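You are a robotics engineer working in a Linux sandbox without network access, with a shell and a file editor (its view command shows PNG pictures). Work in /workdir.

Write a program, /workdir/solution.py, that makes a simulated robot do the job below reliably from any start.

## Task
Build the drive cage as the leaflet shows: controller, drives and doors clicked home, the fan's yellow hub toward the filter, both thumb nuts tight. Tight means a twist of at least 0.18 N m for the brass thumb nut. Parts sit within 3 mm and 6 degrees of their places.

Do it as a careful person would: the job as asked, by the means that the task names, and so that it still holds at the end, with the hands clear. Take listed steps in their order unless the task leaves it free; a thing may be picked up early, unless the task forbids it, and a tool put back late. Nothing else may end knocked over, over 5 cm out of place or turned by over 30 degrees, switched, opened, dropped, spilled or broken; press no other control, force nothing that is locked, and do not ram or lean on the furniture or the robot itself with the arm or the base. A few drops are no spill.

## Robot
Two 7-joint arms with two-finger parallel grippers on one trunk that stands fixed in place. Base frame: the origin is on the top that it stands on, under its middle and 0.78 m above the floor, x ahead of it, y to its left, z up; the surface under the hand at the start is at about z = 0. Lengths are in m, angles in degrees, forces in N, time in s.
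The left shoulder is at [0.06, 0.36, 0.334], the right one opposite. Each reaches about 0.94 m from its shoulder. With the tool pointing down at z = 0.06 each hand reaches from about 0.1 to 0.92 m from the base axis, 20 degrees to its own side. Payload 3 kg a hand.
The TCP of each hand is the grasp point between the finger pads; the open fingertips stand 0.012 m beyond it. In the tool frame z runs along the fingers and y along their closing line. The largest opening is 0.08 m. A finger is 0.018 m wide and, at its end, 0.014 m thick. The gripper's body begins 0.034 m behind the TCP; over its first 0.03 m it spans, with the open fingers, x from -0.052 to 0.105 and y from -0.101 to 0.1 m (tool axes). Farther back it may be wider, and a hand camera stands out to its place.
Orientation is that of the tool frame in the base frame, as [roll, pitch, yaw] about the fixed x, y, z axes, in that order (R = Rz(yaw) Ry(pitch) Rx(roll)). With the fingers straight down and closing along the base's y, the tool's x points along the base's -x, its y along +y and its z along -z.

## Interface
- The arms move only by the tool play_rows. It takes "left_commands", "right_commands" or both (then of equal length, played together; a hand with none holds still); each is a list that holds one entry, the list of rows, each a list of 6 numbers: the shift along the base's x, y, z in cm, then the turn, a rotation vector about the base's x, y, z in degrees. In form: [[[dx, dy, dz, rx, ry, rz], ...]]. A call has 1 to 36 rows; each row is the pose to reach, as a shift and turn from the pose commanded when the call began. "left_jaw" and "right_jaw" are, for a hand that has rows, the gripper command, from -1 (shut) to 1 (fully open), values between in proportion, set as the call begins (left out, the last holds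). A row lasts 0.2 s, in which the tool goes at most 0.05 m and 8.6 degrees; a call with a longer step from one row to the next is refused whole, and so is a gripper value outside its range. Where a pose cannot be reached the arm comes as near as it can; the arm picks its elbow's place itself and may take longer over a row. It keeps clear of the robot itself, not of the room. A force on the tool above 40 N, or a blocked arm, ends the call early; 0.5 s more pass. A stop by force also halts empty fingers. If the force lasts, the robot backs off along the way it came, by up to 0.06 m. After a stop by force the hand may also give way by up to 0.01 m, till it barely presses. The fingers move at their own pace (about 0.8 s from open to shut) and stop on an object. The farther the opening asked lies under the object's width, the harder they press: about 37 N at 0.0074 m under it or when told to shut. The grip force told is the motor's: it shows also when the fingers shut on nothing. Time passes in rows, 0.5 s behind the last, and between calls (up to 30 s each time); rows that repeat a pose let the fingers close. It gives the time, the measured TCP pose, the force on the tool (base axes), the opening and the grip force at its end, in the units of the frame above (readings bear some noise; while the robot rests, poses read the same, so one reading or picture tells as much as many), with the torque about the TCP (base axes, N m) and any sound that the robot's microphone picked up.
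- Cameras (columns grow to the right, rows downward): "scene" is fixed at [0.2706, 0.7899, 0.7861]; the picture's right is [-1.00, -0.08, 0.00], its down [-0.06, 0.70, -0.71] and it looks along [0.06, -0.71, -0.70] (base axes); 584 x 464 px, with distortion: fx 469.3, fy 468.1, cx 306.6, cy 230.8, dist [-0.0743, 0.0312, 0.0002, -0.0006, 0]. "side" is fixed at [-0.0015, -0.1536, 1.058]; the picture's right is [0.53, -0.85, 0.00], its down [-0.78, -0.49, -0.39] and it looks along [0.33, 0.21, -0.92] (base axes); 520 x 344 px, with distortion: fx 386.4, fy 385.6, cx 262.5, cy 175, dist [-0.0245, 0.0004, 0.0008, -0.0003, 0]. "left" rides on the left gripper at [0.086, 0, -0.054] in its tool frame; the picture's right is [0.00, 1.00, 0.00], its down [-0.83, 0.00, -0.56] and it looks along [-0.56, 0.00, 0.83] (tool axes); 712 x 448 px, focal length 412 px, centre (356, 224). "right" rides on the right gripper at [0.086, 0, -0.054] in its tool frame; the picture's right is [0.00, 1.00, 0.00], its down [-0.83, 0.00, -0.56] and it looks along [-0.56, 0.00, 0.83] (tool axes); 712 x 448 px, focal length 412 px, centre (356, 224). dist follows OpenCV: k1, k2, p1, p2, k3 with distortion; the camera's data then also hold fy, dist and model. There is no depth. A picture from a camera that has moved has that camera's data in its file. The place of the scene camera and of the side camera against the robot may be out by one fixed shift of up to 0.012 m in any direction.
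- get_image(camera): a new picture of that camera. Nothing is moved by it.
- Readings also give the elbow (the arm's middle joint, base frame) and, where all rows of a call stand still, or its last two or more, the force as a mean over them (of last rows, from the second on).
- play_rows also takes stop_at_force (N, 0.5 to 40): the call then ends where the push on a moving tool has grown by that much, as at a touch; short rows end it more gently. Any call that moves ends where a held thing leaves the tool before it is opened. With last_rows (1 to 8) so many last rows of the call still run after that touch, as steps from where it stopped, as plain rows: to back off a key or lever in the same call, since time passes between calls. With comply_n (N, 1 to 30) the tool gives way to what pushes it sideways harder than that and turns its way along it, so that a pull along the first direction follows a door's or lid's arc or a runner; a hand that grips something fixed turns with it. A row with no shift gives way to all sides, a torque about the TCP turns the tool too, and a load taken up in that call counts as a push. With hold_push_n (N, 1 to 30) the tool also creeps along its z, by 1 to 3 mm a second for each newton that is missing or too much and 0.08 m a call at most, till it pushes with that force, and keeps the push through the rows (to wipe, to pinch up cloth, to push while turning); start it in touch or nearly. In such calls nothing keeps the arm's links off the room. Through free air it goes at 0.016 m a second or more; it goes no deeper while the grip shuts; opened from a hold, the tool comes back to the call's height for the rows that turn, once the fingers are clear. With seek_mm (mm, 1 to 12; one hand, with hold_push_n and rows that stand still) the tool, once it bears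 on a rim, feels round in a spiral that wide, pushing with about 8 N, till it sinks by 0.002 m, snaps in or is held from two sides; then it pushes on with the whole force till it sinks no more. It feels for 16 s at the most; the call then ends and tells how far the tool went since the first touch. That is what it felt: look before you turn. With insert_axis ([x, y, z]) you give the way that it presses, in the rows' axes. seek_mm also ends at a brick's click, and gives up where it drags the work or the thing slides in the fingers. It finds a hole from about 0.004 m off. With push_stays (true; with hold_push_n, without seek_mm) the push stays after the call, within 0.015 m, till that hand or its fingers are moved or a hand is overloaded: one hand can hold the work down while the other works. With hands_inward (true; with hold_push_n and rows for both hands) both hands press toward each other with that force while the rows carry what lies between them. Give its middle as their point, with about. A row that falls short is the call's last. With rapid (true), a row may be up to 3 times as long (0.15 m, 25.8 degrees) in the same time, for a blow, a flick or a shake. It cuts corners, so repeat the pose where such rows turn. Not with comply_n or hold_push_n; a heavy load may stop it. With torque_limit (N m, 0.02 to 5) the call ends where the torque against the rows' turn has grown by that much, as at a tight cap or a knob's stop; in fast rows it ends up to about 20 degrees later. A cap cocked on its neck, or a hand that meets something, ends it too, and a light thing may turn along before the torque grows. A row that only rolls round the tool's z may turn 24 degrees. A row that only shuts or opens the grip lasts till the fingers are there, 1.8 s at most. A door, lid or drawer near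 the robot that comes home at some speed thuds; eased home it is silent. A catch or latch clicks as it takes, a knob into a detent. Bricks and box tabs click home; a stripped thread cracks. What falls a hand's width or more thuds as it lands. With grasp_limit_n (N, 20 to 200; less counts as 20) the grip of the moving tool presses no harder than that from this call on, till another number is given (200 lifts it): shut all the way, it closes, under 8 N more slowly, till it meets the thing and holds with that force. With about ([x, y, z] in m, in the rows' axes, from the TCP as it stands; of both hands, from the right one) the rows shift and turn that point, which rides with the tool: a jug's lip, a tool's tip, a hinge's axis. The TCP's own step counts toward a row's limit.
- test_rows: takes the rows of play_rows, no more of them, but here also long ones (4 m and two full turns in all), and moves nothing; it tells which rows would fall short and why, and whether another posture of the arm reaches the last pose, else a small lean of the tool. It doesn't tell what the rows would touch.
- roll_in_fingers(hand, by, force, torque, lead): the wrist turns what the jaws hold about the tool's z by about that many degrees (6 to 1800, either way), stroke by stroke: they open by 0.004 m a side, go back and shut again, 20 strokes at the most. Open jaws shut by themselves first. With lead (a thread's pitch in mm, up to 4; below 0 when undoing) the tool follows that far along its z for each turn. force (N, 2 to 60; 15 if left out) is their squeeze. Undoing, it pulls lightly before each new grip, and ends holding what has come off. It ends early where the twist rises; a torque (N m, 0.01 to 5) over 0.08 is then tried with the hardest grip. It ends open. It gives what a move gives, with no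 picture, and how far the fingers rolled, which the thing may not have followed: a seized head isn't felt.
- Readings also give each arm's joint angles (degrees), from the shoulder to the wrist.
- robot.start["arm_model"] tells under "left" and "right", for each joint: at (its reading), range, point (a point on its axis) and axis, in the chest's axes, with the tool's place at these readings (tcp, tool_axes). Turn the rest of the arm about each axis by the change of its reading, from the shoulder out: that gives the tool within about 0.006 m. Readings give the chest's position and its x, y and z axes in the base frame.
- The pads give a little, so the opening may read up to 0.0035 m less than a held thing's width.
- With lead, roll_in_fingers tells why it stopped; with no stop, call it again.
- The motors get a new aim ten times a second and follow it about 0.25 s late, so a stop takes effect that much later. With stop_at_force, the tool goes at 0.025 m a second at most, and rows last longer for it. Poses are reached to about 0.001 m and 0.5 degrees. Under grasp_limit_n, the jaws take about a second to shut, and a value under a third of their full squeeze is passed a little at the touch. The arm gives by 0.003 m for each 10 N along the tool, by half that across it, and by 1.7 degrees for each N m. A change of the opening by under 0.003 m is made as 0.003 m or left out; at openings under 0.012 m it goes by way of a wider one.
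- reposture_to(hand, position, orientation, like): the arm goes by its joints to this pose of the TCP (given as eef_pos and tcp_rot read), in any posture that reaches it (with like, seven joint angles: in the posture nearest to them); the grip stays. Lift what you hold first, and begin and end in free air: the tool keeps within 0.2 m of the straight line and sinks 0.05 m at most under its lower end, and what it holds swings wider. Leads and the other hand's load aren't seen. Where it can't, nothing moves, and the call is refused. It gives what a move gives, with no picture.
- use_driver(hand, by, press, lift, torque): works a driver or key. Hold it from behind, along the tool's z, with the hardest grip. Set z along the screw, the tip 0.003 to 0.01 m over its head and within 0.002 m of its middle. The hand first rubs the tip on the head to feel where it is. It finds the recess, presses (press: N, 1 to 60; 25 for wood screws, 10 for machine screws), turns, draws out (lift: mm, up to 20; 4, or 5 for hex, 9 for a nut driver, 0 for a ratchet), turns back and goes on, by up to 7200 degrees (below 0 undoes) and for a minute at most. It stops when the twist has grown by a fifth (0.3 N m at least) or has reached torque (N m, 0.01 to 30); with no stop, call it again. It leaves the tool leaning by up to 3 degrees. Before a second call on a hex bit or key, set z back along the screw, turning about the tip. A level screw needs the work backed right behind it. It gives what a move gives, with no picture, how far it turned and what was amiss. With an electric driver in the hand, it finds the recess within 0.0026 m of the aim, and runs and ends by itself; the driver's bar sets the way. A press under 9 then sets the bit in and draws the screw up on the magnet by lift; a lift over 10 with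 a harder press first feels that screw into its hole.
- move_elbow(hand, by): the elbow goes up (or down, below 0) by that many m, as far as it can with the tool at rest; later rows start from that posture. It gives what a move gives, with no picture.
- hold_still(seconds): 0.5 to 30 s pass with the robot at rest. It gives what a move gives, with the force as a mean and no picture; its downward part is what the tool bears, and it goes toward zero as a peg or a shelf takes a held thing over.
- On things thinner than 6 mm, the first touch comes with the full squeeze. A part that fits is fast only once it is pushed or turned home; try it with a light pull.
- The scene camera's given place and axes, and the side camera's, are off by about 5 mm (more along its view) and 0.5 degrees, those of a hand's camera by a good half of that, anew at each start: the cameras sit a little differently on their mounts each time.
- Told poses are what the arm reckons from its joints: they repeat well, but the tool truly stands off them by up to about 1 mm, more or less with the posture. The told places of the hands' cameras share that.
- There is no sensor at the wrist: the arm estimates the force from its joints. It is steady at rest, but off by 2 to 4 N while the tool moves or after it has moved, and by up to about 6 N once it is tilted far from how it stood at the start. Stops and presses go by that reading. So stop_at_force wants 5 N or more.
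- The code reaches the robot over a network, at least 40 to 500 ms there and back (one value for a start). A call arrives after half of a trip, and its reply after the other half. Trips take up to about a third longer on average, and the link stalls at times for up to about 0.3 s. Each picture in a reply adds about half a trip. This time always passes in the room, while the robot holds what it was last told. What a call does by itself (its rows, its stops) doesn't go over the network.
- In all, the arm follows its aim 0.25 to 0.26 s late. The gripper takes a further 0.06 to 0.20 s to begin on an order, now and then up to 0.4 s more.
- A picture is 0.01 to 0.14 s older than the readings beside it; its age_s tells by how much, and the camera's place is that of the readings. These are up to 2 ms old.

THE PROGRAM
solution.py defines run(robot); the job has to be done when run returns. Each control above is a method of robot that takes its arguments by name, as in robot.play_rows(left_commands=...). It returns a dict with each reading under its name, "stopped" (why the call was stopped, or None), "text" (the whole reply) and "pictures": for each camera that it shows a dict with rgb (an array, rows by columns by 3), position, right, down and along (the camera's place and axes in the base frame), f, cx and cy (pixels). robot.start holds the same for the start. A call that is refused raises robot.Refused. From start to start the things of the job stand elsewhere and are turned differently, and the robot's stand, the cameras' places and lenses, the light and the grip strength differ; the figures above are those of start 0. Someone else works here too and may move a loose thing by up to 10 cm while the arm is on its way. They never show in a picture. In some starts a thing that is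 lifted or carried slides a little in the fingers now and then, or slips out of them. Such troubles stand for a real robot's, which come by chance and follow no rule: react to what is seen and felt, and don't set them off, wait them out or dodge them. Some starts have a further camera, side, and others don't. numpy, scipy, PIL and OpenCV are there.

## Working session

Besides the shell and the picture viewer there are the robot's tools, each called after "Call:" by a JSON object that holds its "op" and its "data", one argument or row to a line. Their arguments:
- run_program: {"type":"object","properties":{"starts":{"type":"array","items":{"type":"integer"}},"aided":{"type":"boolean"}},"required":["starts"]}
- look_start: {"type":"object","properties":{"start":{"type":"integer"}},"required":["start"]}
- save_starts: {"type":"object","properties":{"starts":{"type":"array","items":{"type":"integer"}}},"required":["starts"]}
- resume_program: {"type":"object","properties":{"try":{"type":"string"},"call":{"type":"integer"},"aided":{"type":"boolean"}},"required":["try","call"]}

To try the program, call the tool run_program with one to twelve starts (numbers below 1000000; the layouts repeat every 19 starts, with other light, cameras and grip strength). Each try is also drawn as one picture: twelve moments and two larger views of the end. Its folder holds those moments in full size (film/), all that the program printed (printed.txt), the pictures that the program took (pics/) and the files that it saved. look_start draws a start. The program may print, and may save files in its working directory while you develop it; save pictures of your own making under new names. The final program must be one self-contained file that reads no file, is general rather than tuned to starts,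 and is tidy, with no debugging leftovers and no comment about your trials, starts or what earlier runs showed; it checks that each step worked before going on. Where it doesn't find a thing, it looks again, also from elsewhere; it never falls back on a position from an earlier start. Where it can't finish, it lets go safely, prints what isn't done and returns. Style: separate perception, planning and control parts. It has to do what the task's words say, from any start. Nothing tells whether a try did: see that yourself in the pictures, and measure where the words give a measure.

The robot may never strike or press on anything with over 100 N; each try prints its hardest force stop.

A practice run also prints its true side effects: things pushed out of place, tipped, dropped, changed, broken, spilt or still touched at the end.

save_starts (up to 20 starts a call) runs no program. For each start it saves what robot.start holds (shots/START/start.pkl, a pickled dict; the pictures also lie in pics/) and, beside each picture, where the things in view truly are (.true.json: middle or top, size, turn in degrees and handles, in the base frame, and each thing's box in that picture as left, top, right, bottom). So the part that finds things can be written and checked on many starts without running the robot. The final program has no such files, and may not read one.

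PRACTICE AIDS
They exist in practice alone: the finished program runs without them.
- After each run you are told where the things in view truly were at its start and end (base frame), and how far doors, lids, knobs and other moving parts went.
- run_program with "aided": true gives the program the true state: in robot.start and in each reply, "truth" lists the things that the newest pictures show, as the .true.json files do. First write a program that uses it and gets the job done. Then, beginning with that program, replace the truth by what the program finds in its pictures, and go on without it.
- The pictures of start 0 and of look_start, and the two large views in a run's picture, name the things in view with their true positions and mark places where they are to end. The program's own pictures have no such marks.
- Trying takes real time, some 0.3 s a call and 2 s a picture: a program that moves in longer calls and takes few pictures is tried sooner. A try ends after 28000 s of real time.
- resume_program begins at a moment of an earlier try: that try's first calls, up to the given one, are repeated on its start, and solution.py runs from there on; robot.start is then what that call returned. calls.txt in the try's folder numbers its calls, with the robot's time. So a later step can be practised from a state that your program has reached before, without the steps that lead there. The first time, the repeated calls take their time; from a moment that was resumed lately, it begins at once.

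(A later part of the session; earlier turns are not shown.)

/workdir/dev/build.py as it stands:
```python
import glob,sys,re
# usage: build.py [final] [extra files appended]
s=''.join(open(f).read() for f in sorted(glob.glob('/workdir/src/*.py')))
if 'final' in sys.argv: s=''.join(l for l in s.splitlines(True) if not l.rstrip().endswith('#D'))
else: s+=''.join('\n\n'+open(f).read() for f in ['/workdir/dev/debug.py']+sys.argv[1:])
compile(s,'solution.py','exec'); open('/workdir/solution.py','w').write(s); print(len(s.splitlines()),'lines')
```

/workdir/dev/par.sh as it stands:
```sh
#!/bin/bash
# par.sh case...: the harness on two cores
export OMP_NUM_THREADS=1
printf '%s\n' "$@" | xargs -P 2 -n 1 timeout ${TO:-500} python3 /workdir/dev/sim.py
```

Call:
{"op": "run_program", "data": {
  "starts": [70,72,76,82,88,96,104],
  "aided": true
}}

```text
start 70: the program ran to its end; ended at 393 s after 188 calls; force stops 1, the hardest at 40 N; side effects: none; picture: runs/052_start70/film.png
truly, at the start (base frame, m): cage fan middle [0.193, -0.249, 0.043], turned -121.0 degrees; dust filter middle [0.333, 0.495, 0.072], turned -64.0 degrees; lock bar middle [0.469, -0.106, 0.019], turned -86.0 degrees; slim drive middle [0.402, 0.355, 0.058], turned -64.0 degrees; slim drive middle [0.389, 0.382, 0.058], turned -64.0 degrees; slim drive middle [0.375, 0.409, 0.058], turned -64.0 degrees; slim drive middle [0.362, 0.436, 0.058], turned -64.0 degrees; bay door middle [0.394, -0.265, 0.011], turned 159.0 degrees; bay door middle [0.428, 0.099, 0.011], turned -152.0 degrees; bay door middle [0.229, -0.005, 0.011], turned -54.0 degrees; bay door middle [0.331, -0.039, 0.013], turned -105.0 degrees; brass thumb nut middle [0.571, 0.013, 0.007], turned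 13.0 degrees; brass thumb nut middle [0.558, -0.089, 0.007], turned 36.0 degrees; controller board middle [0.349, 0.463, 0.063], turned -64.0 degrees; drive cage leaflet middle [0.724, 0.079, 0.133], turned -90.0 degrees; lock bar rest middle [0.449, -0.108, 0.008], turned -86.0 degrees
truly, at the end (base frame, m): cage fan middle [0.193, -0.249, 0.043], turned -121.0 degrees; dust filter middle [0.333, 0.495, 0.072], turned -64.0 degrees; lock bar middle [0.469, -0.106, 0.019], turned -86.0 degrees; slim drive middle [0.402, 0.355, 0.058], turned -64.0 degrees; slim drive middle [0.34, 0.18, 0.07], turned -90.0 degrees; slim drive middle [0.375, 0.409, 0.058], turned -64.0 degrees; slim drive middle [0.362, 0.436, 0.058], turned -64.0 degrees; bay door middle [0.394, -0.265, 0.011], turned 159.0 degrees; bay door middle [0.428, 0.099, 0.011], turned -152.0 degrees; bay door middle [0.229, -0.005, 0.011], turned -54.0 degrees; bay door middle [0.331, -0.039, 0.013], turned -105.0 degrees; brass thumb nut middle [0.571, 0.013, 0.007], turned 13.0 degrees; brass thumb nut middle [0.558, -0.089, 0.007], turned 36.0 degrees; controller board middle [0.34, 0.203, 0.075], turned -90.0 degrees; drive rest middle [0.368, 0.425, 0.014], turned -64.0 degrees

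start 72: the program ran to its end; ended at 318 s after 157 calls; force stops 0; side effects: none; picture: runs/052_start72/film.png
truly, at the start (base frame, m): cage fan middle [0.319, -0.315, 0.043], turned -89.0 degrees; dust filter middle [0.296, 0.427, 0.072], turned -115.0 degrees; lock bar middle [0.46, -0.205, 0.019], turned -90.0 degrees; slim drive middle [0.23, 0.285, 0.058], turned -115.0 degrees; slim drive middle [0.242, 0.312, 0.058], turned -115.0 degrees; slim drive middle [0.255, 0.34, 0.058], turned -115.0 degrees; slim drive middle [0.268, 0.367, 0.058], turned -115.0 degrees; bay door middle [0.541, 0.037, 0.011], turned -66.0 degrees; bay door middle [0.512, -0.022, 0.011], turned -88.0 degrees; bay door middle [0.229, -0.16, 0.011], turned 17.0 degrees; bay door middle [0.203, 0.117, 0.011], turned -7.0 degrees; brass thumb nut middle [0.541, -0.093, 0.007], turned 81.0 degrees; brass thumb nut middle [0.537, -0.223, 0.007], turned -149.0 degrees; controller board middle [0.28, 0.393, 0.063], turned -115.0 degrees; drive cage leaflet middle [0.711, 0.159, 0.133], turned -89.0 degrees; lock bar rest middle [0.44, -0.205, 0.008], turned -90.0 degrees
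truly, at the end (base frame, m): cage fan middle [0.319, -0.315, 0.043], turned -89.0 degrees; dust filter middle [0.296, 0.427, 0.072], turned -115.0 degrees; lock bar middle [0.46, -0.205, 0.019], turned -90.0 degrees; slim drive middle [0.23, 0.285, 0.058], turned -115.0 degrees; slim drive middle [0.242, 0.312, 0.058], turned -115.0 degrees; slim drive middle [0.255, 0.34, 0.058], turned -115.0 degrees; slim drive middle [0.34, 0.13, 0.07], turned -90.0 degrees; bay door middle [0.541, 0.037, 0.011], turned -66.0 degrees; bay door middle [0.512, -0.022, 0.011], turned -88.0 degrees; bay door middle [0.229, -0.16, 0.011], turned 17.0 degrees; bay door middle [0.203, 0.117, 0.011], turned -7.0 degrees; brass thumb nut middle [0.541, -0.093, 0.007], turned 81.0 degrees; brass thumb nut middle [0.537, -0.223, 0.007], turned -149.0 degrees; controller board middle [0.34, 0.153, 0.075], turned -90.0 degrees; drive rest middle [0.263, 0.356, 0.014], turned -115.0 degrees

start 76: the program ran to its end; ended at 489 s after 214 calls; force stops 0; side effects: none; picture: runs/052_start76/film.png
truly, at the start (base frame, m): cage fan middle [0.305, -0.248, 0.043], turned -73.0 degrees; dust filter middle [0.377, 0.467, 0.072], turned -97.0 degrees; lock bar middle [0.463, -0.129, 0.019], turned -96.0 degrees; slim drive middle [0.358, 0.312, 0.058], turned -97.0 degrees; slim drive middle [0.362, 0.342, 0.058], turned -97.0 degrees; slim drive middle [0.365, 0.371, 0.058], turned -97.0 degrees; slim drive middle [0.369, 0.401, 0.058], turned -97.0 degrees; bay door middle [0.512, 0.17, 0.011], turned -63.0 degrees; bay door middle [0.229, 0.133, 0.011], turned 138.0 degrees; bay door middle [0.232, -0.307, 0.011], turned 63.0 degrees; bay door middle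 [0.466, 0.066, 0.011], turned -8.0 degrees; brass thumb nut middle [0.179, 0.045, 0.007], turned -82.0 degrees; brass thumb nut middle [0.532, -0.161, 0.007], turned -49.0 degrees; controller board middle [0.373, 0.43, 0.063], turned -97.0 degrees; lock bar rest middle [0.443, -0.126, 0.008], turned -96.0 degrees; drive cage leaflet middle [0.695, 0.067, 0.133], turned -89.0 degrees
truly, at the end (base frame, m): cage fan middle [0.305, -0.248, 0.043], turned -73.0 degrees; dust filter middle [0.377, 0.467, 0.072], turned -97.0 degrees; lock bar middle [0.463, -0.129, 0.019], turned -96.0 degrees; slim drive middle [0.358, 0.312, 0.058], turned -97.0 degrees; slim drive middle [0.362, 0.341, 0.058], turned -97.0 degrees; slim drive middle [0.365, 0.371, 0.058], turned -97.0 degrees; slim drive middle [0.34, 0.18, 0.07], turned -90.0 degrees; bay door middle [0.512, 0.17, 0.011], turned -63.0 degrees; bay door middle [0.229, 0.133, 0.011], turned 138.0 degrees; bay door middle [0.232, -0.307, 0.011], turned 63.0 degrees; bay door middle [0.466, 0.066, 0.011], turned -8.0 degrees; brass thumb nut middle [0.179, 0.045, 0.007], turned -82.0 degrees; brass thumb nut middle [0.532, -0.161, 0.007], turned -49.0 degrees; controller board middle [0.34, 0.203, 0.075], turned -90.0 degrees; drive rest middle [0.368, 0.389, 0.014], turned -97.0 degrees

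start 82: the program ran to its end; ended at 370 s after 203 calls; force stops 0; side effects: none; picture: runs/052_start82/film.png
truly, at the start (base frame, m): cage fan middle [0.315, -0.428, 0.043], turned -90.0 degrees; dust filter middle [0.252, 0.303, 0.072], turned -88.0 degrees; lock bar middle [0.484, -0.325, 0.019], turned -89.0 degrees; slim drive middle [0.259, 0.147, 0.058], turned -88.0 degrees; slim drive middle [0.258, 0.177, 0.058], turned -88.0 degrees; slim drive middle [0.256, 0.207, 0.058], turned -88.0 degrees; slim drive middle [0.255, 0.237, 0.058], turned -88.0 degrees; bay door middle [0.284, -0.522, 0.011], turned -126.0 degrees; bay door middle [0.342, -0.224, 0.013], turned -98.0 degrees; bay door middle [0.242, -0.201, 0.011], turned -88.0 degrees; bay door middle [0.203, -0.435, 0.011], turned -115.0 degrees; brass thumb nut middle [0.22, -0.082, 0.007], turned -43.0 degrees; brass thumb nut middle [0.593, -0.363, 0.007], turned 40.0 degrees; controller board middle [0.254, 0.266, 0.063], turned -88.0 degrees; drive cage leaflet middle [0.701, -0.092, 0.133], turned -98.0 degrees; lock bar rest middle [0.464, -0.326, 0.008], turned -89.0 degrees
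truly, at the end (base frame, m): cage fan middle [0.315, -0.428, 0.043], turned -90.0 degrees; dust filter middle [0.252, 0.303, 0.072], turned -88.0 degrees; lock bar middle [0.484, -0.325, 0.019], turned -89.0 degrees; slim drive middle [0.34, -0.02, 0.07], turned -90.0 degrees; slim drive middle [0.258, 0.177, 0.058], turned -88.0 degrees; slim drive middle [0.256, 0.207, 0.058], turned -88.0 degrees; slim drive middle [0.255, 0.237, 0.058], turned -88.0 degrees; bay door middle [0.284, -0.522, 0.011], turned -126.0 degrees; bay door middle [0.342, -0.224, 0.013], turned -98.0 degrees; bay door middle [0.242, -0.201, 0.011], turned -88.0 degrees; bay door middle [0.203, -0.435, 0.011], turned -115.0 degrees; brass thumb nut middle [0.22, -0.082, 0.007], turned -43.0 degrees; brass thumb nut middle [0.593, -0.363, 0.007], turned 40.0 degrees; controller board middle [0.34, 0.003, 0.075], turned -90.0 degrees; beeper middle [0.38, 0.534, 0.017], turned -90.0 degrees; push pin middle [0.38, 0.574, 0.025], turned -90.0 degrees

start 88: the program ran to its end; ended at 516 s after 214 calls; force stops 0; side effects: none; picture: runs/052_start88/film.png
truly, at the start (base frame, m): cage fan middle [0.265, -0.228, 0.043], turned -90.0 degrees; dust filter middle [0.354, 0.468, 0.072], turned -125.0 degrees; lock bar middle [0.41, -0.155, 0.019], turned -90.0 degrees; slim drive middle [0.265, 0.339, 0.058], turned -125.0 degrees; slim drive middle [0.282, 0.364, 0.058], turned -125.0 degrees; slim drive middle [0.299, 0.389, 0.058], turned -125.0 degrees; slim drive middle [0.316, 0.413, 0.058], turned -125.0 degrees; bay door middle [0.387, 0.074, 0.011], turned 14.0 degrees; bay door middle [0.307, -0.061, 0.02], turned 14.0 degrees; bay door middle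 [0.178, -0.143, 0.011], turned -10.0 degrees; bay door middle [0.463, -0.121, 0.011], turned -9.0 degrees; brass thumb nut middle [0.526, -0.205, 0.007], turned 146.0 degrees; brass thumb nut middle [0.368, -0.332, 0.007], turned -1.0 degrees; controller board middle [0.333, 0.437, 0.063], turned -125.0 degrees; drive cage leaflet middle [0.616, 0.115, 0.133], turned -90.0 degrees; drive cage frame middle [0.29, 0.13, 0.083], turned -90.0 degrees
truly, at the end (base frame, m): cage fan middle [0.265, -0.228, 0.043], turned -90.0 degrees; dust filter middle [0.354, 0.468, 0.072], turned -125.0 degrees; lock bar middle [0.41, -0.155, 0.019], turned -90.0 degrees; slim drive middle [0.265, 0.339, 0.058], turned -125.0 degrees; slim drive middle [0.282, 0.364, 0.058], turned -125.0 degrees; slim drive middle [0.299, 0.389, 0.058], turned -125.0 degrees; slim drive middle [0.29, 0.18, 0.07], turned -90.0 degrees; bay door middle [0.387, 0.074, 0.011], turned 14.0 degrees; bay door middle [0.307, -0.061, 0.02], turned 14.0 degrees; bay door middle [0.178, -0.143, 0.011], turned -10.0 degrees; bay door middle [0.463, -0.121, 0.011], turned -9.0 degrees; brass thumb nut middle [0.526, -0.205, 0.007], turned 146.0 degrees; brass thumb nut middle [0.368, -0.332, 0.007], turned -1.0 degrees; controller board middle [0.29, 0.203, 0.075], turned -90.0 degrees; drive rest middle [0.309, 0.403, 0.014], turned -125.0 degrees

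start 96: the program ran to its end; ended at 467 s after 202 calls; force stops 0; side effects: none; picture: runs/052_start96/film.png
truly, at the start (base frame, m): cage fan middle [0.277, -0.179, 0.043], turned -92.0 degrees; dust filter middle [0.337, 0.574, 0.072], turned -106.0 degrees; lock bar middle [0.41, -0.105, 0.019], turned -90.0 degrees; slim drive middle [0.293, 0.424, 0.058], turned -106.0 degrees; slim drive middle [0.302, 0.453, 0.058], turned -106.0 degrees; slim drive middle [0.31, 0.482, 0.058], turned -106.0 degrees; slim drive middle [0.318, 0.511, 0.058], turned -106.0 degrees; bay door middle [0.565, -0.01, 0.011], turned -155.0 degrees; bay door middle [0.417, 0.232, 0.011], turned -55.0 degrees; bay door middle [0.188, -0.089, 0.011], turned 173.0 degrees; bay door middle [0.188, 0.066, 0.011], turned -179.0 degrees; brass thumb nut middle [0.468, 0.127, 0.007], turned 16.0 degrees; brass thumb nut middle [0.135, -0.235, 0.007], turned 66.0 degrees; controller board middle [0.326, 0.539, 0.063], turned -106.0 degrees; drive cage leaflet middle [0.651, 0.276, 0.133], turned -91.0 degrees; lock bar rest middle [0.39, -0.105, 0.008], turned -90.0 degrees
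truly, at the end (base frame, m): cage fan middle [0.277, -0.179, 0.043], turned -92.0 degrees; dust filter middle [0.337, 0.574, 0.072], turned -106.0 degrees; lock bar middle [0.41, -0.105, 0.019], turned -90.0 degrees; slim drive middle [0.293, 0.424, 0.058], turned -106.0 degrees; slim drive middle [0.302, 0.453, 0.058], turned -106.0 degrees; slim drive middle [0.31, 0.482, 0.058], turned -106.0 degrees; slim drive middle [0.29, 0.23, 0.07], turned -90.0 degrees; bay door middle [0.565, -0.01, 0.011], turned -155.0 degrees; bay door middle [0.417, 0.232, 0.011], turned -55.0 degrees; bay door middle [0.188, -0.089, 0.011], turned 173.0 degrees; bay door middle [0.188, 0.066, 0.011], turned -179.0 degrees; brass thumb nut middle [0.468, 0.127, 0.007], turned 16.0 degrees; brass thumb nut middle [0.135, -0.235, 0.007], turned 66.0 degrees; controller board middle [0.29, 0.253, 0.075], turned -90.0 degrees; drive rest middle [0.315, 0.499, 0.014], turned -106.0 degrees; drive cage leaflet middle [0.651, 0.276, 0.133], turned -91.0 degrees

start 104: the program ran to its end; ended at 335 s after 163 calls; force stops 0; side effects: none; picture: runs/052_start104/film.png
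truly, at the start (base frame, m): cage fan middle [0.231, -0.291, 0.043], turned -87.0 degrees; dust filter middle [0.361, 0.409, 0.072], turned -98.0 degrees; lock bar middle [0.36, -0.205, 0.019], turned -90.0 degrees; slim drive middle [0.338, 0.255, 0.058], turned -98.0 degrees; slim drive middle [0.343, 0.285, 0.058], turned -98.0 degrees; slim drive middle [0.347, 0.314, 0.058], turned -98.0 degrees; slim drive middle [0.351, 0.344, 0.058], turned -98.0 degrees; bay door middle [0.134, -0.098, 0.011], turned 0.0 degrees; bay door middle [0.388, 0.1, 0.011], turned 51.0 degrees; bay door middle [0.433, -0.225, 0.011], turned 87.0 degrees; bay door middle [0.131, -0.023, 0.011], turned -60.0 degrees; brass thumb nut middle [0.464, -0.175, 0.007], turned 111.0 degrees; brass thumb nut middle [0.397, -0.028, 0.007], turned 98.0 degrees; controller board middle [0.356, 0.373, 0.063], turned -98.0 degrees; drive cage leaflet middle [0.557, 0.077, 0.133], turned -93.0 degrees; drive rest middle [0.35, 0.332, 0.014], turned -98.0 degrees
truly, at the end (base frame, m): cage fan middle [0.231, -0.291, 0.043], turned -87.0 degrees; dust filter middle [0.361, 0.409, 0.072], turned -98.0 degrees; lock bar middle [0.36, -0.205, 0.019], turned -90.0 degrees; slim drive middle [0.338, 0.255, 0.058], turned -98.0 degrees; slim drive middle [0.343, 0.285, 0.058], turned -98.0 degrees; slim drive middle [0.347, 0.314, 0.058], turned -98.0 degrees; slim drive middle [0.24, 0.13, 0.07], turned -90.0 degrees; bay door middle [0.134, -0.098, 0.011], turned 0.0 degrees; bay door middle [0.388, 0.1, 0.011], turned 51.0 degrees; bay door middle [0.433, -0.225, 0.011], turned 87.0 degrees; bay door middle [0.131, -0.023, 0.011], turned -60.0 degrees; brass thumb nut middle [0.464, -0.175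, 0.007], turned 111.0 degrees; brass thumb nut middle [0.397, -0.028, 0.007], turned 98.0 degrees; controller board middle [0.24, 0.153, 0.075], turned -90.0 degrees; drive rest middle [0.35, 0.332, 0.014], turned -98.0 degrees
```

```bash
cd /workdir; for s in 70 72 76 82 88 96 104; do echo "== $s"; f=$(ls runs/052_start$s/*.txt runs/052_start$s/*/*.txt 2>/dev/null); grep -hE "SABOTAGE|RESULT|TROUBLE|drag|set down|put away|stopped|short" $f | cut -c1-150 | head -24; done
```

```text
== 70
[152 313] SABOTAGE controller -1 <485.0 255.0 50.8|0.0 -32.0 180.0>
[162 316] TROUBLE DROPPED
[241 346]    ! play_rows stopped in row 20 (right hand): FORCE (line)  [ 0.5 -1.  -0.7] [1.3 0.4 2.8]
[247 347]    ! play_rows stopped in row 20 (right hand): FORCE (line) {'heard': 'snap'} [ 0.5 -0.7 -0.5] [ 0.5 -0.5  2.5]
[250 350] RESULT ok controller 124.20
[277 367] SABOTAGE drive -1 <510.0 230.0 46.3|0.0 -32.0 -90.0>
[287 370] TROUBLE DROPPED
[321 384] set down <510.0 255.0 3.6|-120.0 -90.0 0.0>
[383 406]    ! play_rows stopped in row 15 (left hand): the force on the tool passed its limit at 40 N (the readings are from after the stop); the com
[386 408] RESULT ok drive 136.60
== 72
[127 282] SABOTAGE controller -1 <501.7 277.5 50.8|0.0 -32.0 -30.0>
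[137 286] TROUBLE DROPPED
[206 315]    ! play_rows stopped in row 17 (left hand): FORCE (line) {'heard': 'snap'} [-0.3  0.5 -0.6] [0.5 0.8 0.2]
[209 317] RESULT ok controller 108.10
[237 337] SABOTAGE drive -1 <492.5 268.3 46.3|0.0 -32.0 -60.0>
[246 340] TROUBLE DROPPED
[308 365]    ! play_rows stopped in row 13 (left hand): FORCE (line) {'heard': 'snap'} [-0.7  1.  -0.6] [1.8 0.6 0.9]
[311 367] RESULT ok drive 102.20
== 76
[130 292] SABOTAGE controller -1 <510.0 315.0 50.8|0.0 -32.0 -90.0>
[141 295] TROUBLE DROPPED
[178 310] set down <510.0 340.0 4.1|-120.0 -90.0 0.0>
[201 320] TROUBLE it isn't where it was
[240 338] set down <540.0 370.0 4.1|-120.0 -90.0 0.0>
[326 367]    ! play_rows stopped in row 20 (right hand): FORCE (line) {'heard': 'snap'} [-1.8 -0.6 -1.3] [-0.2  1.6  0.9]
[330 370] RESULT ok controller 260.40
[357 380] SABOTAGE drive -1 <488.3 297.5 46.3|0.0 -32.0 -150.0>
[368 384] TROUBLE DROPPED
[404 397] set down <510.0 310.0 3.6|180.0 -90.0 0.0>
[477 419]    ! play_rows stopped in row 18 (right hand): FORCE (line) {'heard': 'snap'} [-0.9 -0.3 -0.1] [-0.9 -0.6  2.5]
[481 422] RESULT ok drive 150.70
== 82
[124 288] SABOTAGE controller -1 <501.7 247.5 50.8|0.0 -32.0 -30.0>
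[133 291] TROUBLE DROPPED
[162 304] TROUBLE it isn't where it was
[246 342]    ! play_rows stopped in row 17 (left hand): FORCE (line)  [-0.2 -1.5  2. ] [ 1.3 -0.6 -0.2]
[251 344]    ! play_rows stopped in row 17 (left hand): FORCE (line) {'heard': 'snap'} [-0.6  0.6  1. ] [ 1.5 -0.4  0. ]
[254 347] RESULT ok controller 190.00
[279 363] SABOTAGE drive -1 <458.3 272.5 46.3|0.0 -32.0 150.0>
[288 367] TROUBLE DROPPED
[361 393]    ! play_rows stopped in row 14 (right hand): FORCE (line) {'heard': 'snap'} [ 0.9 -0.5 -0.9] [ 0.9 -0.2 -0.3]
[365 395] RESULT ok drive 111.10
== 88
[130 289] SABOTAGE controller -1 <420.0 285.0 50.8|0.0 -32.0 -90.0>
[141 293] TROUBLE DROPPED
[184 309] set down <510.0 430.0 4.1|-90.0 -90.0 0.0>
[276 341]    ! play_rows stopped in row 18 (right hand): FORCE (line)  [ 0.8 -0.4  0. ] [-0.7  1.1  1.5]
[282 343]    ! play_rows stopped in row 18 (right hand): FORCE (line) {'heard': 'snap'} [ 1.  -0.5  0.2] [ 0.5 -0.3  3.8]
[286 345] RESULT ok controller 218.00
[316 363]    ! play_rows stopped in row 3 (left hand): the held thing left the tool; the commanded pose is now the measured one  [ 0.6 -1.5  0. ] [0.8
[316 363] TROUBLE the left arm was stopped: stopped in row 3 (left hand): the held thing left the tool; the commanded pose is now the measured one
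[382 398] SABOTAGE drive -1 <420.0 285.0 46.3|0.0 -32.0 -90.0>
[393 401] TROUBLE DROPPED
[434 415] set down <420.0 310.0 3.6|-150.0 -90.0 0.0>
[504 436]    ! play_rows stopped in row 16 (right hand): FORCE (line) {'heard': 'snap'} [ 0.5 -0.4 -0.7] [-0.8  0.2  1.8]
[508 438] RESULT ok drive 221.70
== 96
[161 304] SABOTAGE controller -1 <437.5 406.7 50.8|0.0 -32.0 120.0>
[172 308] TROUBLE DROPPED
[211 324] set down <450.0 355.0 4.1|90.0 -90.0 0.0>
[286 349]    ! play_rows stopped in row 20 (right hand): FORCE (line)  [-0.7 -1.3  1.2] [ 1.7 -0.1  2.3]
[293 351]    ! play_rows stopped in row 21 (right hand): FORCE (line) {'heard': 'snap'} [-0.6 -1.4  1.2] [ 0.9 -0.9  1.6]
[296 353] RESULT ok controller 162.40
[329 374] SABOTAGE drive -1 <425.0 385.0 46.3|0.0 -32.0 180.0>
[340 377] TROUBLE DROPPED
[379 393] set down <450.0 475.0 3.6|-150.0 -90.0 0.0>
[453 417]    ! play_rows stopped in row 17 (right hand): FORCE (line) {'heard': 'snap'} [-1.1  0.9 -0.7] [ 2.1 -0.7  1.6]
[457 419] RESULT ok drive 161.00
== 104
[124 293] SABOTAGE controller -1 <540.0 385.0 50.8|0.0 -32.0 -90.0>
[134 297] TROUBLE DROPPED
[214 328]    ! play_rows stopped in row 18 (right hand): FORCE (line)  [ 2.5 -0.4 -1.4] [-0.1 -0.6  2.1]
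[219 329]    ! play_rows stopped in row 17 (right hand): FORCE (line) {'heard': 'snap'} [ 2.5 -0.5 -1.3] [-1.1 -0.7  2.5]
[222 331] RESULT ok controller 156.00
[247 343] SABOTAGE drive -1 <540.0 385.0 46.3|0.0 -32.0 -90.0>
[257 346] TROUBLE DROPPED
[324 372]    ! play_rows stopped in row 16 (right hand): FORCE (line) {'heard': 'snap'} [ 2.5  1.9 -1.2] [-0.4 -0.5 -0.8]
[328 374] RESULT ok drive 106.10
```

```bash
cd /workdir; python3 dev/build.py; (time TO=560 dev/par.sh 13 1) 2>&1 | tail -30 | cut -c1-200
```

```text
3171 lines
13:0 OK | cpu 49 robot 1029 calls 413 pics 149 picks 19 drops 0 {}
      COLLISION rows left load cage -3.21 <444.6 74.7 27.9|180.0 10.0 -33.6>
      COLLISION rows left load cage -3.22 <444.6 74.7 32.9|-180.0 10.0 -33.6>
      COLLISION rows right hand nut -3.46 <361.8 229.7 160.0|-180.0 -0.0 -135.0>
1:0 OK | cpu 52 robot 1069 calls 438 pics 154 picks 21 drops 0 {}
      COLLISION rows right hand nut -5.97 <311.9 280.2 160.2|-180.0 -0.0 -135.0>
      COLLISION rows right hand nut -3.43 <311.9 80.2 160.2|180.0 -0.0 -135.0>

real	0m54.087s
user	1m41.067s
sys	0m1.107s
```

```bash
cd /workdir; grep -nE "pick|COLLISION|set down|TROUBLE|=== fill" /tmp/sim_13_0.log | cut -c1-200 | head -70
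```

```text
1:[0 0] === fill controller -72.80
3:[7 1] pick controller left <347.3 466.2 63.0|-0.2 1.2 115.9> hold <0.0 -7.0 49.0|-180.0 12.0 -90.0> 0.02
16:[57 2] === fill drive -50.00
17:[57 2] pick drive left <388.3 381.4 58.0|-0.3 -0.1 -63.7> hold <0.0 0.0 43.0|-180.0 -12.0 -90.0> 0.01
29:[100 3] === fill drive -26.00
30:[100 3] pick drive left <401.6 354.8 57.9|-0.1 0.1 -63.9> hold <0.0 0.0 43.0|-180.0 -12.0 -90.0> 0.02
42:[143 3] === fill drive -2.00
43:[143 3] pick drive left <375.5 408.9 58.0|0.2 -0.2 -64.1> hold <0.0 0.0 47.0|-180.0 -12.0 -90.0> 0.02
55:[188 4] === fill drive 22.00
56:[188 4] pick drive left <362.3 435.9 58.0|0.2 -0.2 -64.0> hold <0.0 24.0 43.0|-180.0 -12.0 -90.0> 0.02
68:[232 5] === fill fan 52.00
71:[239 20] pick fan left <192.6 -247.2 43.1|0.1 0.1 -121.0> hold <0.0 12.0 30.0|-180.0 -44.0 -90.0> 0.03
83:[276 21] === fill filter 80.00
84:[276 21] pick filter left <333.2 495.8 72.0|0.2 0.3 -63.7> hold <0.0 -16.0 58.0|-180.0 -24.0 -90.0> 0.02
95:[308 21] === fill door -50.00
96:[308 23] pick door right <330.9 -39.1 13.9|-0.2 35.0 -105.4> hold <0.0 -18.0 15.0|180.0 -15.0 0.0> 0.04
108:[350 23] === fill door -26.00
109:[350 25] pick door left <393.3 -263.7 11.0|118.8 -89.8 -141.9> hold <5.0 -18.0 12.0|180.0 -80.0 180.0> 0.04
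114:[369 26] set down <510.0 220.0 13.9|0.0 -35.0 90.0>
116:[379 26] pick door right <510.0 220.0 13.9|0.0 -35.0 90.0> hold <-4.0 -18.0 13.0|180.0 0.0 0.0> 0.04
128:[423 27] === fill door -2.00
129:[423 34] pick door right <227.8 -4.8 11.2|-101.1 -89.9 -134.3> hold <3.0 5.1 -0.1|-90.0 0.0 89.9> 0.04
132:[436 35] set down <450.0 -350.0 11.0|150.0 -90.0 0.0>
134:[445 36] pick door right <450.0 -350.0 11.0|150.0 -90.0 0.0> hold <4.0 -18.0 12.0|180.0 -80.0 180.0> 0.04
138:[459 37] set down <450.0 -350.0 13.9|0.0 -35.0 90.0>
140:[469 37] pick door right <450.0 -350.0 13.9|0.0 -35.0 90.0> hold <0.0 -18.0 15.0|180.0 15.0 0.0> 0.04
150:[508 38] === fill door 22.00
151:[508 42] pick door left <427.1 99.2 10.9|101.5 -89.8 -75.0> hold <17.0 -29.6 -4.8|84.2 29.5 -101.3> 0.03
154:[520 42]   ## COLLISION rows left load cage -3.21 <444.6 74.7 27.9|180.0 10.0 -33.6>
156:[521 42]   ## COLLISION rows left load cage -3.22 <444.6 74.7 32.9|-180.0 10.0 -33.6>
157:[524 43] set down <510.0 220.0 11.0|120.0 -90.0 0.0>
159:[532 45] pick door right <510.0 220.0 11.0|120.0 -90.0 0.0> hold <4.0 -18.0 12.0|180.0 -80.0 180.0> 0.04
164:[550 46] set down <480.0 -350.0 13.9|-0.0 -35.0 60.0>
166:[559 46] pick door right <480.0 -350.0 13.9|-0.0 -35.0 60.0> hold <0.0 -18.0 15.0|180.0 15.0 0.0> 0.04
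177:[601 47] === fill bar 0.00
178:[601 47] pick bar right <468.3 -106.5 19.0|0.1 -0.3 94.4> hold <-38.0 0.0 4.0|180.0 0.0 180.0> 0.03
187:[626 47] === fill nut -100.00
188:[626 48] pick nut right <569.8 12.7 6.3|-0.0 0.1 7.6> hold <0.0 0.0 7.5|180.0 0.0 180.0> 0.04
203:[818 48]   ## COLLISION rows right hand nut -3.46 <361.8 229.7 160.0|-180.0 -0.0 -135.0>
204:[826 48] === fill nut 100.00
205:[826 49] pick nut right <556.8 -88.7 6.4|0.0 0.1 -17.0> hold <0.0 0.0 7.5|180.0 0.0 180.0> 0.04
```

```bash
cd /workdir; python3 dev/build.py final && python3 dev/unused.py; awk 'length>120' solution.py | wc -l; grep -nE "#D|log\(|open\(|DEV" solution.py | head; python3 -m pyflakes solution.py 2>&1 | head; cp solution.py dev/solution_final_053.py
```

```text
3052 lines
never used: [('run', 3043)]
undefined: set()
0
804:        fits = np.log(0.05 + 0.95 * agreed / np.maximum(weighed, 1e-3))
917:        votes, views = votes + seen * np.log(stray[at] + 0.01), views + seen
python3.13: No module named pyflakes
```

Call:
{"op": "run_program", "data": {
  "starts": [19,48,49,51,60,63,64]
}}

```text
start 19: the program ran to its end; ended at 1386 s after 605 calls; force stops 0; side effects: none; picture: runs/053_start19/film.png
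truly, at the start (base frame, m): cage fan middle [0.305, -0.248, 0.043], turned -73.0 degrees; dust filter middle [0.377, 0.466, 0.072], turned -97.0 degrees; lock bar middle [0.463, -0.129, 0.019], turned -96.0 degrees; slim drive middle [0.358, 0.312, 0.058], turned -97.0 degrees; slim drive middle [0.362, 0.341, 0.058], turned -97.0 degrees; slim drive middle [0.365, 0.371, 0.058], turned -97.0 degrees; slim drive middle [0.369, 0.401, 0.058], turned -97.0 degrees; bay door middle [0.512, 0.17, 0.011], turned -63.0 degrees; bay door middle [0.229, 0.133, 0.011], turned 138.0 degrees; bay door middle [0.232, -0.307, 0.011], turned 63.0 degrees; bay door middle [0.466, 0.066, 0.011], turned -8.0 degrees; brass thumb nut middle [0.179, 0.045, 0.007], turned -82.0 degrees; brass thumb nut middle [0.532, -0.161, 0.007], turned -49.0 degrees; controller board middle [0.373, 0.43, 0.063], turned -97.0 degrees; drive cage leaflet middle [0.695, 0.067, 0.133], turned -89.0 degrees; lock bar rest middle [0.443, -0.127, 0.008], turned -96.0 degrees
truly, at the end (base frame, m): cage fan middle [0.34, 0.077, 0.097], turned -90.0 degrees; dust filter middle [0.34, 0.05, 0.084], turned -90.0 degrees; lock bar middle [0.362, 0.129, 0.139], turned -90.0 degrees; slim drive middle [0.34, 0.108, 0.07], turned -90.0 degrees; slim drive middle [0.34, 0.132, 0.07], turned -90.0 degrees; slim drive middle [0.34, 0.156, 0.07], turned -90.0 degrees; slim drive middle [0.34, 0.18, 0.07], turned -90.0 degrees; bay door middle [0.34, 0.132, 0.136], turned -90.0 degrees; bay door middle [0.34, 0.108, 0.136], turned -90.0 degrees; bay door middle [0.34, 0.156, 0.136], turned -90.0 degrees; bay door middle [0.34, 0.18, 0.136], turned -90.0 degrees; brass thumb nut middle [0.362, 0.03, 0.15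], turned -100.0 degrees; brass thumb nut middle [0.362, 0.23, 0.15], turned -36.0 degrees; controller board middle [0.34, 0.203, 0.075], turned -90.0 degrees; drive rest middle [0.368, 0.389, 0.014], turned -97.0 degrees
The drive cage is built.

start 48: the program ran to its end; ended at 1279 s after 586 calls; force stops 1, the hardest at 40 N; side effects: none; picture: runs/053_start48/film.png
truly, at the start (base frame, m): cage fan middle [0.324, -0.346, 0.043], turned -92.0 degrees; dust filter middle [0.441, 0.38, 0.072], turned -125.0 degrees; lock bar middle [0.459, -0.248, 0.019], turned -90.0 degrees; slim drive middle [0.351, 0.252, 0.058], turned -125.0 degrees; slim drive middle [0.368, 0.277, 0.058], turned -125.0 degrees; slim drive middle [0.385, 0.301, 0.058], turned -125.0 degrees; slim drive middle [0.402, 0.326, 0.058], turned -125.0 degrees; bay door middle [0.447, -0.007, 0.011], turned 20.0 degrees; bay door middle [0.532, -0.2, 0.011], turned 1.0 degrees; bay door middle [0.517, -0.049, 0.011], turned 137.0 degrees; bay door middle [0.194, -0.264, 0.011], turned 107.0 degrees; brass thumb nut middle [0.618, -0.27, 0.007], turned 29.0 degrees; brass thumb nut middle [0.599, -0.188, 0.007], turned 36.0 degrees; controller board middle [0.419, 0.35, 0.063], turned -125.0 degrees; drive cage leaflet middle [0.677, 0.166, 0.133], turned -92.0 degrees; drive rest middle [0.396, 0.316, 0.014], turned -125.0 degrees
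truly, at the end (base frame, m): cage fan middle [0.34, -0.022, 0.097], turned -90.0 degrees; dust filter middle [0.34, -0.05, 0.084], turned -90.0 degrees; lock bar middle [0.362, 0.031, 0.139], turned -90.0 degrees; slim drive middle [0.34, 0.056, 0.07], turned -90.0 degrees; slim drive middle [0.34, 0.08, 0.07], turned -90.0 degrees; slim drive middle [0.34, 0.032, 0.07], turned -90.0 degrees; slim drive middle [0.34, 0.008, 0.07], turned -90.0 degrees; bay door middle [0.34, 0.056, 0.136], turned -90.0 degrees; bay door middle [0.34, 0.08, 0.136], turned -90.0 degrees; bay door middle [0.34, 0.032, 0.136], turned -90.0 degrees; bay door middle [0.34, 0.008, 0.136], turned -91.0 degrees; brass thumb nut middle [0.362, -0.07, 0.15], turned 26.0 degrees; brass thumb nut middle [0.362, 0.13, 0.15], turned 20.0 degrees; controller board middle [0.34, 0.103, 0.075], turned -90.0 degrees; drive rest middle [0.395, 0.316, 0.014], turned -125.0 degrees; bay door rest middle [0.327, -0.268, 0.01], turned -92.0 degrees
The drive cage is built.

start 49: the program ran to its end; ended at 1581 s after 703 calls; force stops 0; side effects: none; picture: runs/053_start49/film.png
truly, at the start (base frame, m): cage fan middle [0.144, -0.193, 0.043], turned -122.0 degrees; dust filter middle [0.227, 0.45, 0.072], turned -55.0 degrees; lock bar middle [0.4, -0.148, 0.019], turned -87.0 degrees; slim drive middle [0.316, 0.322, 0.058], turned -55.0 degrees; slim drive middle [0.299, 0.346, 0.058], turned -55.0 degrees; slim drive middle [0.282, 0.371, 0.058], turned -55.0 degrees; slim drive middle [0.265, 0.395, 0.058], turned -55.0 degrees; bay door middle [0.452, 0.162, 0.011], turned 92.0 degrees; bay door middle [0.508, -0.27, 0.011], turned -28.0 degrees; bay door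 middle [0.107, -0.095, 0.011], turned 14.0 degrees; bay door middle [0.546, -0.038, 0.011], turned 22.0 degrees; brass thumb nut middle [0.477, -0.028, 0.007], turned 27.0 degrees; brass thumb nut middle [0.272, -0.323, 0.007], turned -36.0 degrees; controller board middle [0.248, 0.42, 0.063], turned -55.0 degrees; drive cage leaflet middle [0.665, 0.265, 0.133], turned -80.0 degrees; lock bar rest middle [0.38, -0.149, 0.008], turned -87.0 degrees
truly, at the end (base frame, m): cage fan middle [0.34, 0.078, 0.097], turned -90.0 degrees; dust filter middle [0.339, 0.05, 0.084], turned -90.0 degrees; lock bar middle [0.362, 0.13, 0.139], turned -90.0 degrees; slim drive middle [0.34, 0.18, 0.07], turned -90.0 degrees; slim drive middle [0.34, 0.156, 0.07], turned -90.0 degrees; slim drive middle [0.34, 0.132, 0.07], turned -90.0 degrees; slim drive middle [0.34, 0.108, 0.07], turned -90.0 degrees; bay door middle [0.34, 0.132, 0.136], turned -90.0 degrees; bay door middle [0.34, 0.156, 0.136], turned -90.0 degrees; bay door middle [0.34, 0.108, 0.136], turned -90.0 degrees; bay door middle [0.34, 0.18, 0.136], turned -90.0 degrees; brass thumb nut middle [0.362, 0.23, 0.15], turned 26.0 degrees; brass thumb nut middle [0.362, 0.03, 0.15], turned -2.0 degrees; controller board middle [0.34, 0.203, 0.075], turned -90.0 degrees; drive rest middle [0.272, 0.385, 0.014], turned -55.0 degrees
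controller: the left arm was stopped: stopped in row 4 (left hand): the held thing left the tool; the commanded pose is now the measured one
door: the left arm didn't get there: stopped (left hand): the held thing left the tool; the commanded pose is now the measured one
The drive cage is built.

start 51: the program ran to its end; ended at 1542 s after 662 calls; force stops 0; side effects: none; picture: runs/053_start51/film.png
truly, at the start (base frame, m): cage fan middle [0.193, -0.249, 0.043], turned -121.0 degrees; dust filter middle [0.333, 0.495, 0.072], turned -64.0 degrees; lock bar middle [0.469, -0.106, 0.019], turned -86.0 degrees; slim drive middle [0.402, 0.355, 0.058], turned -64.0 degrees; slim drive middle [0.389, 0.382, 0.058], turned -64.0 degrees; slim drive middle [0.375, 0.409, 0.058], turned -64.0 degrees; slim drive middle [0.362, 0.436, 0.058], turned -64.0 degrees; bay door middle [0.394, -0.265, 0.011], turned 159.0 degrees; bay door middle [0.428, 0.099, 0.011], turned -152.0 degrees; bay door middle [0.229, -0.005, 0.011], turned -54.0 degrees; bay door middle [0.331, -0.039, 0.013], turned -105.0 degrees; brass thumb nut middle [0.571, 0.013, 0.007], turned 13.0 degrees; brass thumb nut middle [0.558, -0.089, 0.007], turned 36.0 degrees; controller board middle [0.349, 0.463, 0.063], turned -64.0 degrees; drive rest middle [0.368, 0.425, 0.014], turned -64.0 degrees; drive cage frame middle [0.34, 0.13, 0.083], turned -90.0 degrees
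truly, at the end (base frame, m): cage fan middle [0.34, 0.078, 0.097], turned -90.0 degrees; dust filter middle [0.339, 0.049, 0.084], turned -90.0 degrees; lock bar middle [0.362, 0.13, 0.139], turned -90.0 degrees; slim drive middle [0.34, 0.156, 0.07], turned -90.0 degrees; slim drive middle [0.34, 0.18, 0.07], turned -90.0 degrees; slim drive middle [0.34, 0.108, 0.07], turned -90.0 degrees; slim drive middle [0.34, 0.132, 0.07], turned -90.0 degrees; bay door middle [0.34, 0.156, 0.136], turned -90.0 degrees; bay door middle [0.34, 0.108, 0.136], turned -90.0 degrees; bay door middle [0.34, 0.132, 0.136], turned -90.0 degrees; bay door middle [0.34, 0.18, 0.136], turned -90.0 degrees; brass thumb nut middle [0.362, 0.03, 0.15], turned -18.0 degrees; brass thumb nut middle [0.362, 0.23, 0.15], turned 38.0 degrees; controller board middle [0.34, 0.203, 0.075], turned -90.0 degrees; drive rest middle [0.368, 0.425, 0.014], turned -64.0 degrees
drive: the fingers didn't close on it
drive: it isn't where it was
door: it isn't where it was
The drive cage is built.

start 60: the program ran to its end; ended at 1441 s after 562 calls; force stops 1, the hardest at 40 N; side effects: none; picture: runs/053_start60/film.png
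truly, at the start (base frame, m): cage fan middle [0.281, -0.347, 0.043], turned -86.0 degrees; dust filter middle [0.35, 0.294, 0.072], turned -55.0 degrees; lock bar middle [0.41, -0.305, 0.019], turned -90.0 degrees; slim drive middle [0.441, 0.167, 0.058], turned -55.0 degrees; slim drive middle [0.423, 0.191, 0.058], turned -55.0 degrees; slim drive middle [0.406, 0.216, 0.058], turned -55.0 degrees; slim drive middle [0.388, 0.24, 0.058], turned -55.0 degrees; bay door middle [0.481, -0.281, 0.011], turned 97.0 degrees; bay door middle [0.138, -0.066, 0.011], turned 7.0 degrees; bay door middle [0.174, -0.249, 0.013], turned 130.0 degrees; bay door middle [0.065, -0.09, 0.011], turned -131.0 degrees; brass thumb nut middle [0.228, -0.436, 0.007], turned 76.0 degrees; brass thumb nut middle [0.485, -0.228, 0.007], turned 30.0 degrees; controller board middle [0.371, 0.264, 0.063], turned -55.0 degrees; drive cage leaflet middle [0.657, 0.051, 0.133], turned -94.0 degrees; drive rest middle [0.395, 0.231, 0.014], turned -55.0 degrees
truly, at the end (base frame, m): cage fan middle [0.29, -0.072, 0.097], turned -90.0 degrees; dust filter middle [0.29, -0.1, 0.084], turned -90.0 degrees; lock bar middle [0.41, -0.305, 0.019], turned -90.0 degrees; slim drive middle [0.29, 0.006, 0.07], turned -90.0 degrees; slim drive middle [0.29, 0.03, 0.07], turned -90.0 degrees; slim drive middle [0.29, -0.042, 0.07], turned -90.0 degrees; slim drive middle [0.29, -0.018, 0.07], turned -90.0 degrees; bay door middle [0.29, 0.03, 0.136], turned -90.0 degrees; bay door middle [0.29, 0.006, 0.136], turned -90.0 degrees; bay door middle [0.174, -0.249, 0.013], turned 130.0 degrees; bay door middle [0.065, -0.09, 0.011], turned -131.0 degrees; brass thumb nut middle [0.228, -0.436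, 0.007], turned 76.0 degrees; brass thumb nut middle [0.485, -0.228, 0.007], turned 30.0 degrees; controller board middle [0.29, 0.053, 0.075], turned -90.0 degrees; lock bar rest middle [0.39, -0.305, 0.008], turned -90.0 degrees; processor fan middle [0.435, 0.59, 0.008], turned -90.0 degrees
drive: the left arm was stopped: stopped in row 6 (left hand): the held thing left the tool; the commanded pose is now the measured one
door: no hand can take it as it lies
door: the left arm fell short
door: no hand can take it as it lies
door: the left arm fell short
door: no hand can take it as it lies
door: the left arm fell short
door: no hand can take it as it lies
door: the left arm fell short
door: no hand can take it as it lies
door: the left arm fell short
door: no hand can take it as it lies
door: the left arm fell short
door: no hand can take it as it lies
door: the left arm fell short
Stopped: the door doesn't go into its place
Not done: door, door, bar, nut, nut

start 63: the program ran to its end; ended at 1446 s after 653 calls; force stops 0; side effects: none; picture: runs/053_start63/film.png
truly, at the start (base frame, m): cage fan middle [0.315, -0.428, 0.043], turned -90.0 degrees; dust filter middle [0.252, 0.303, 0.072], turned -88.0 degrees; lock bar middle [0.484, -0.325, 0.019], turned -89.0 degrees; slim drive middle [0.259, 0.147, 0.058], turned -88.0 degrees; slim drive middle [0.258, 0.177, 0.058], turned -88.0 degrees; slim drive middle [0.256, 0.207, 0.058], turned -88.0 degrees; slim drive middle [0.255, 0.237, 0.058], turned -88.0 degrees; bay door middle [0.284, -0.522, 0.011], turned -126.0 degrees; bay door middle [0.342, -0.224, 0.013], turned -98.0 degrees; bay door middle [0.242, -0.201, 0.011], turned -88.0 degrees; bay door middle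 [0.203, -0.435, 0.011], turned -115.0 degrees; brass thumb nut middle [0.22, -0.082, 0.007], turned -43.0 degrees; brass thumb nut middle [0.593, -0.363, 0.007], turned 40.0 degrees; controller board middle [0.254, 0.266, 0.063], turned -88.0 degrees; lock bar rest middle [0.464, -0.326, 0.008], turned -89.0 degrees; bay door rest middle [0.315, -0.35, 0.01], turned -90.0 degrees
truly, at the end (base frame, m): cage fan middle [0.34, -0.122, 0.097], turned -90.0 degrees; dust filter middle [0.34, -0.151, 0.084], turned -90.0 degrees; lock bar middle [0.362, -0.07, 0.139], turned -90.0 degrees; slim drive middle [0.34, -0.02, 0.07], turned -90.0 degrees; slim drive middle [0.34, -0.044, 0.07], turned -90.0 degrees; slim drive middle [0.34, -0.068, 0.07], turned -90.0 degrees; slim drive middle [0.34, -0.092, 0.07], turned -90.0 degrees; bay door middle [0.34, -0.068, 0.136], turned -90.0 degrees; bay door middle [0.34, -0.044, 0.136], turned -90.0 degrees; bay door middle [0.34, -0.02, 0.136], turned -91.0 degrees; bay door middle [0.34, -0.092, 0.136], turned -91.0 degrees; brass thumb nut middle [0.362, -0.17, 0.15], turned -105.0 degrees; brass thumb nut middle [0.362, 0.03, 0.15], turned 65.0 degrees; controller board middle [0.34, 0.003, 0.075], turned -90.0 degrees; beeper middle [0.38, 0.534, 0.017], turned -90.0 degrees; push pin middle [0.38, 0.574, 0.025], turned -90.0 degrees
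door: the right arm was stopped: stopped in row 6 (right hand): the held thing left the tool; the commanded pose is now the measured one
door: the right arm was stopped: stopped in row 3 (right hand): the held thing left the tool; the commanded pose is now the measured one
door: the right arm didn't get there: stopped (right hand): the held thing left the tool; the commanded pose is now the measured one
The drive cage is built.

start 64: the program ran to its end; ended at 1594 s after 667 calls; force stops 0; side effects: none; picture: runs/053_start64/film.png
truly, at the start (base frame, m): cage fan middle [0.325, -0.326, 0.043], turned -91.0 degrees; dust filter middle [0.214, 0.383, 0.072], turned -63.0 degrees; lock bar middle [0.455, -0.228, 0.019], turned -90.0 degrees; slim drive middle [0.285, 0.244, 0.058], turned -63.0 degrees; slim drive middle [0.272, 0.27, 0.058], turned -63.0 degrees; slim drive middle [0.258, 0.297, 0.058], turned -63.0 degrees; slim drive middle [0.244, 0.324, 0.058], turned -63.0 degrees; bay door middle [0.503, 0.038, 0.011], turned -157.0 degrees; bay door middle [0.202, -0.297, 0.011], turned 20.0 degrees; bay door middle [0.304, -0.395, 0.011], turned -110.0 degrees; bay door middle [0.22, 0.03, 0.011], turned -72.0 degrees; brass thumb nut middle [0.439, -0.069, 0.007], turned -95.0 degrees; brass thumb nut middle [0.515, -0.156, 0.007], turned 71.0 degrees; controller board middle [0.231, 0.35, 0.063], turned -63.0 degrees; drive cage leaflet middle [0.669, 0.11, 0.133], turned -89.0 degrees; lock bar rest middle [0.435, -0.228, 0.008], turned -90.0 degrees
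truly, at the end (base frame, m): cage fan middle [0.34, -0.021, 0.097], turned -90.0 degrees; dust filter middle [0.34, -0.05, 0.084], turned -90.0 degrees; lock bar middle [0.362, 0.03, 0.139], turned -90.0 degrees; slim drive middle [0.34, 0.08, 0.07], turned -90.0 degrees; slim drive middle [0.34, 0.056, 0.07], turned -90.0 degrees; slim drive middle [0.34, 0.008, 0.07], turned -90.0 degrees; slim drive middle [0.34, 0.032, 0.07], turned -90.0 degrees; bay door middle [0.34, 0.032, 0.136], turned -91.0 degrees; bay door middle [0.34, 0.08, 0.136], turned -90.0 degrees; bay door middle [0.34, 0.008, 0.136], turned -90.0 degrees; bay door middle [0.34, 0.056, 0.136], turned -90.0 degrees; brass thumb nut middle [0.362, -0.07, 0.15], turned -125.0 degrees; brass thumb nut middle [0.362, 0.13, 0.15], turned 72.0 degrees; controller board middle [0.34, 0.103, 0.075], turned -90.0 degrees
filter: it isn't where it was
door: it isn't where it was
The drive cage is built.
```

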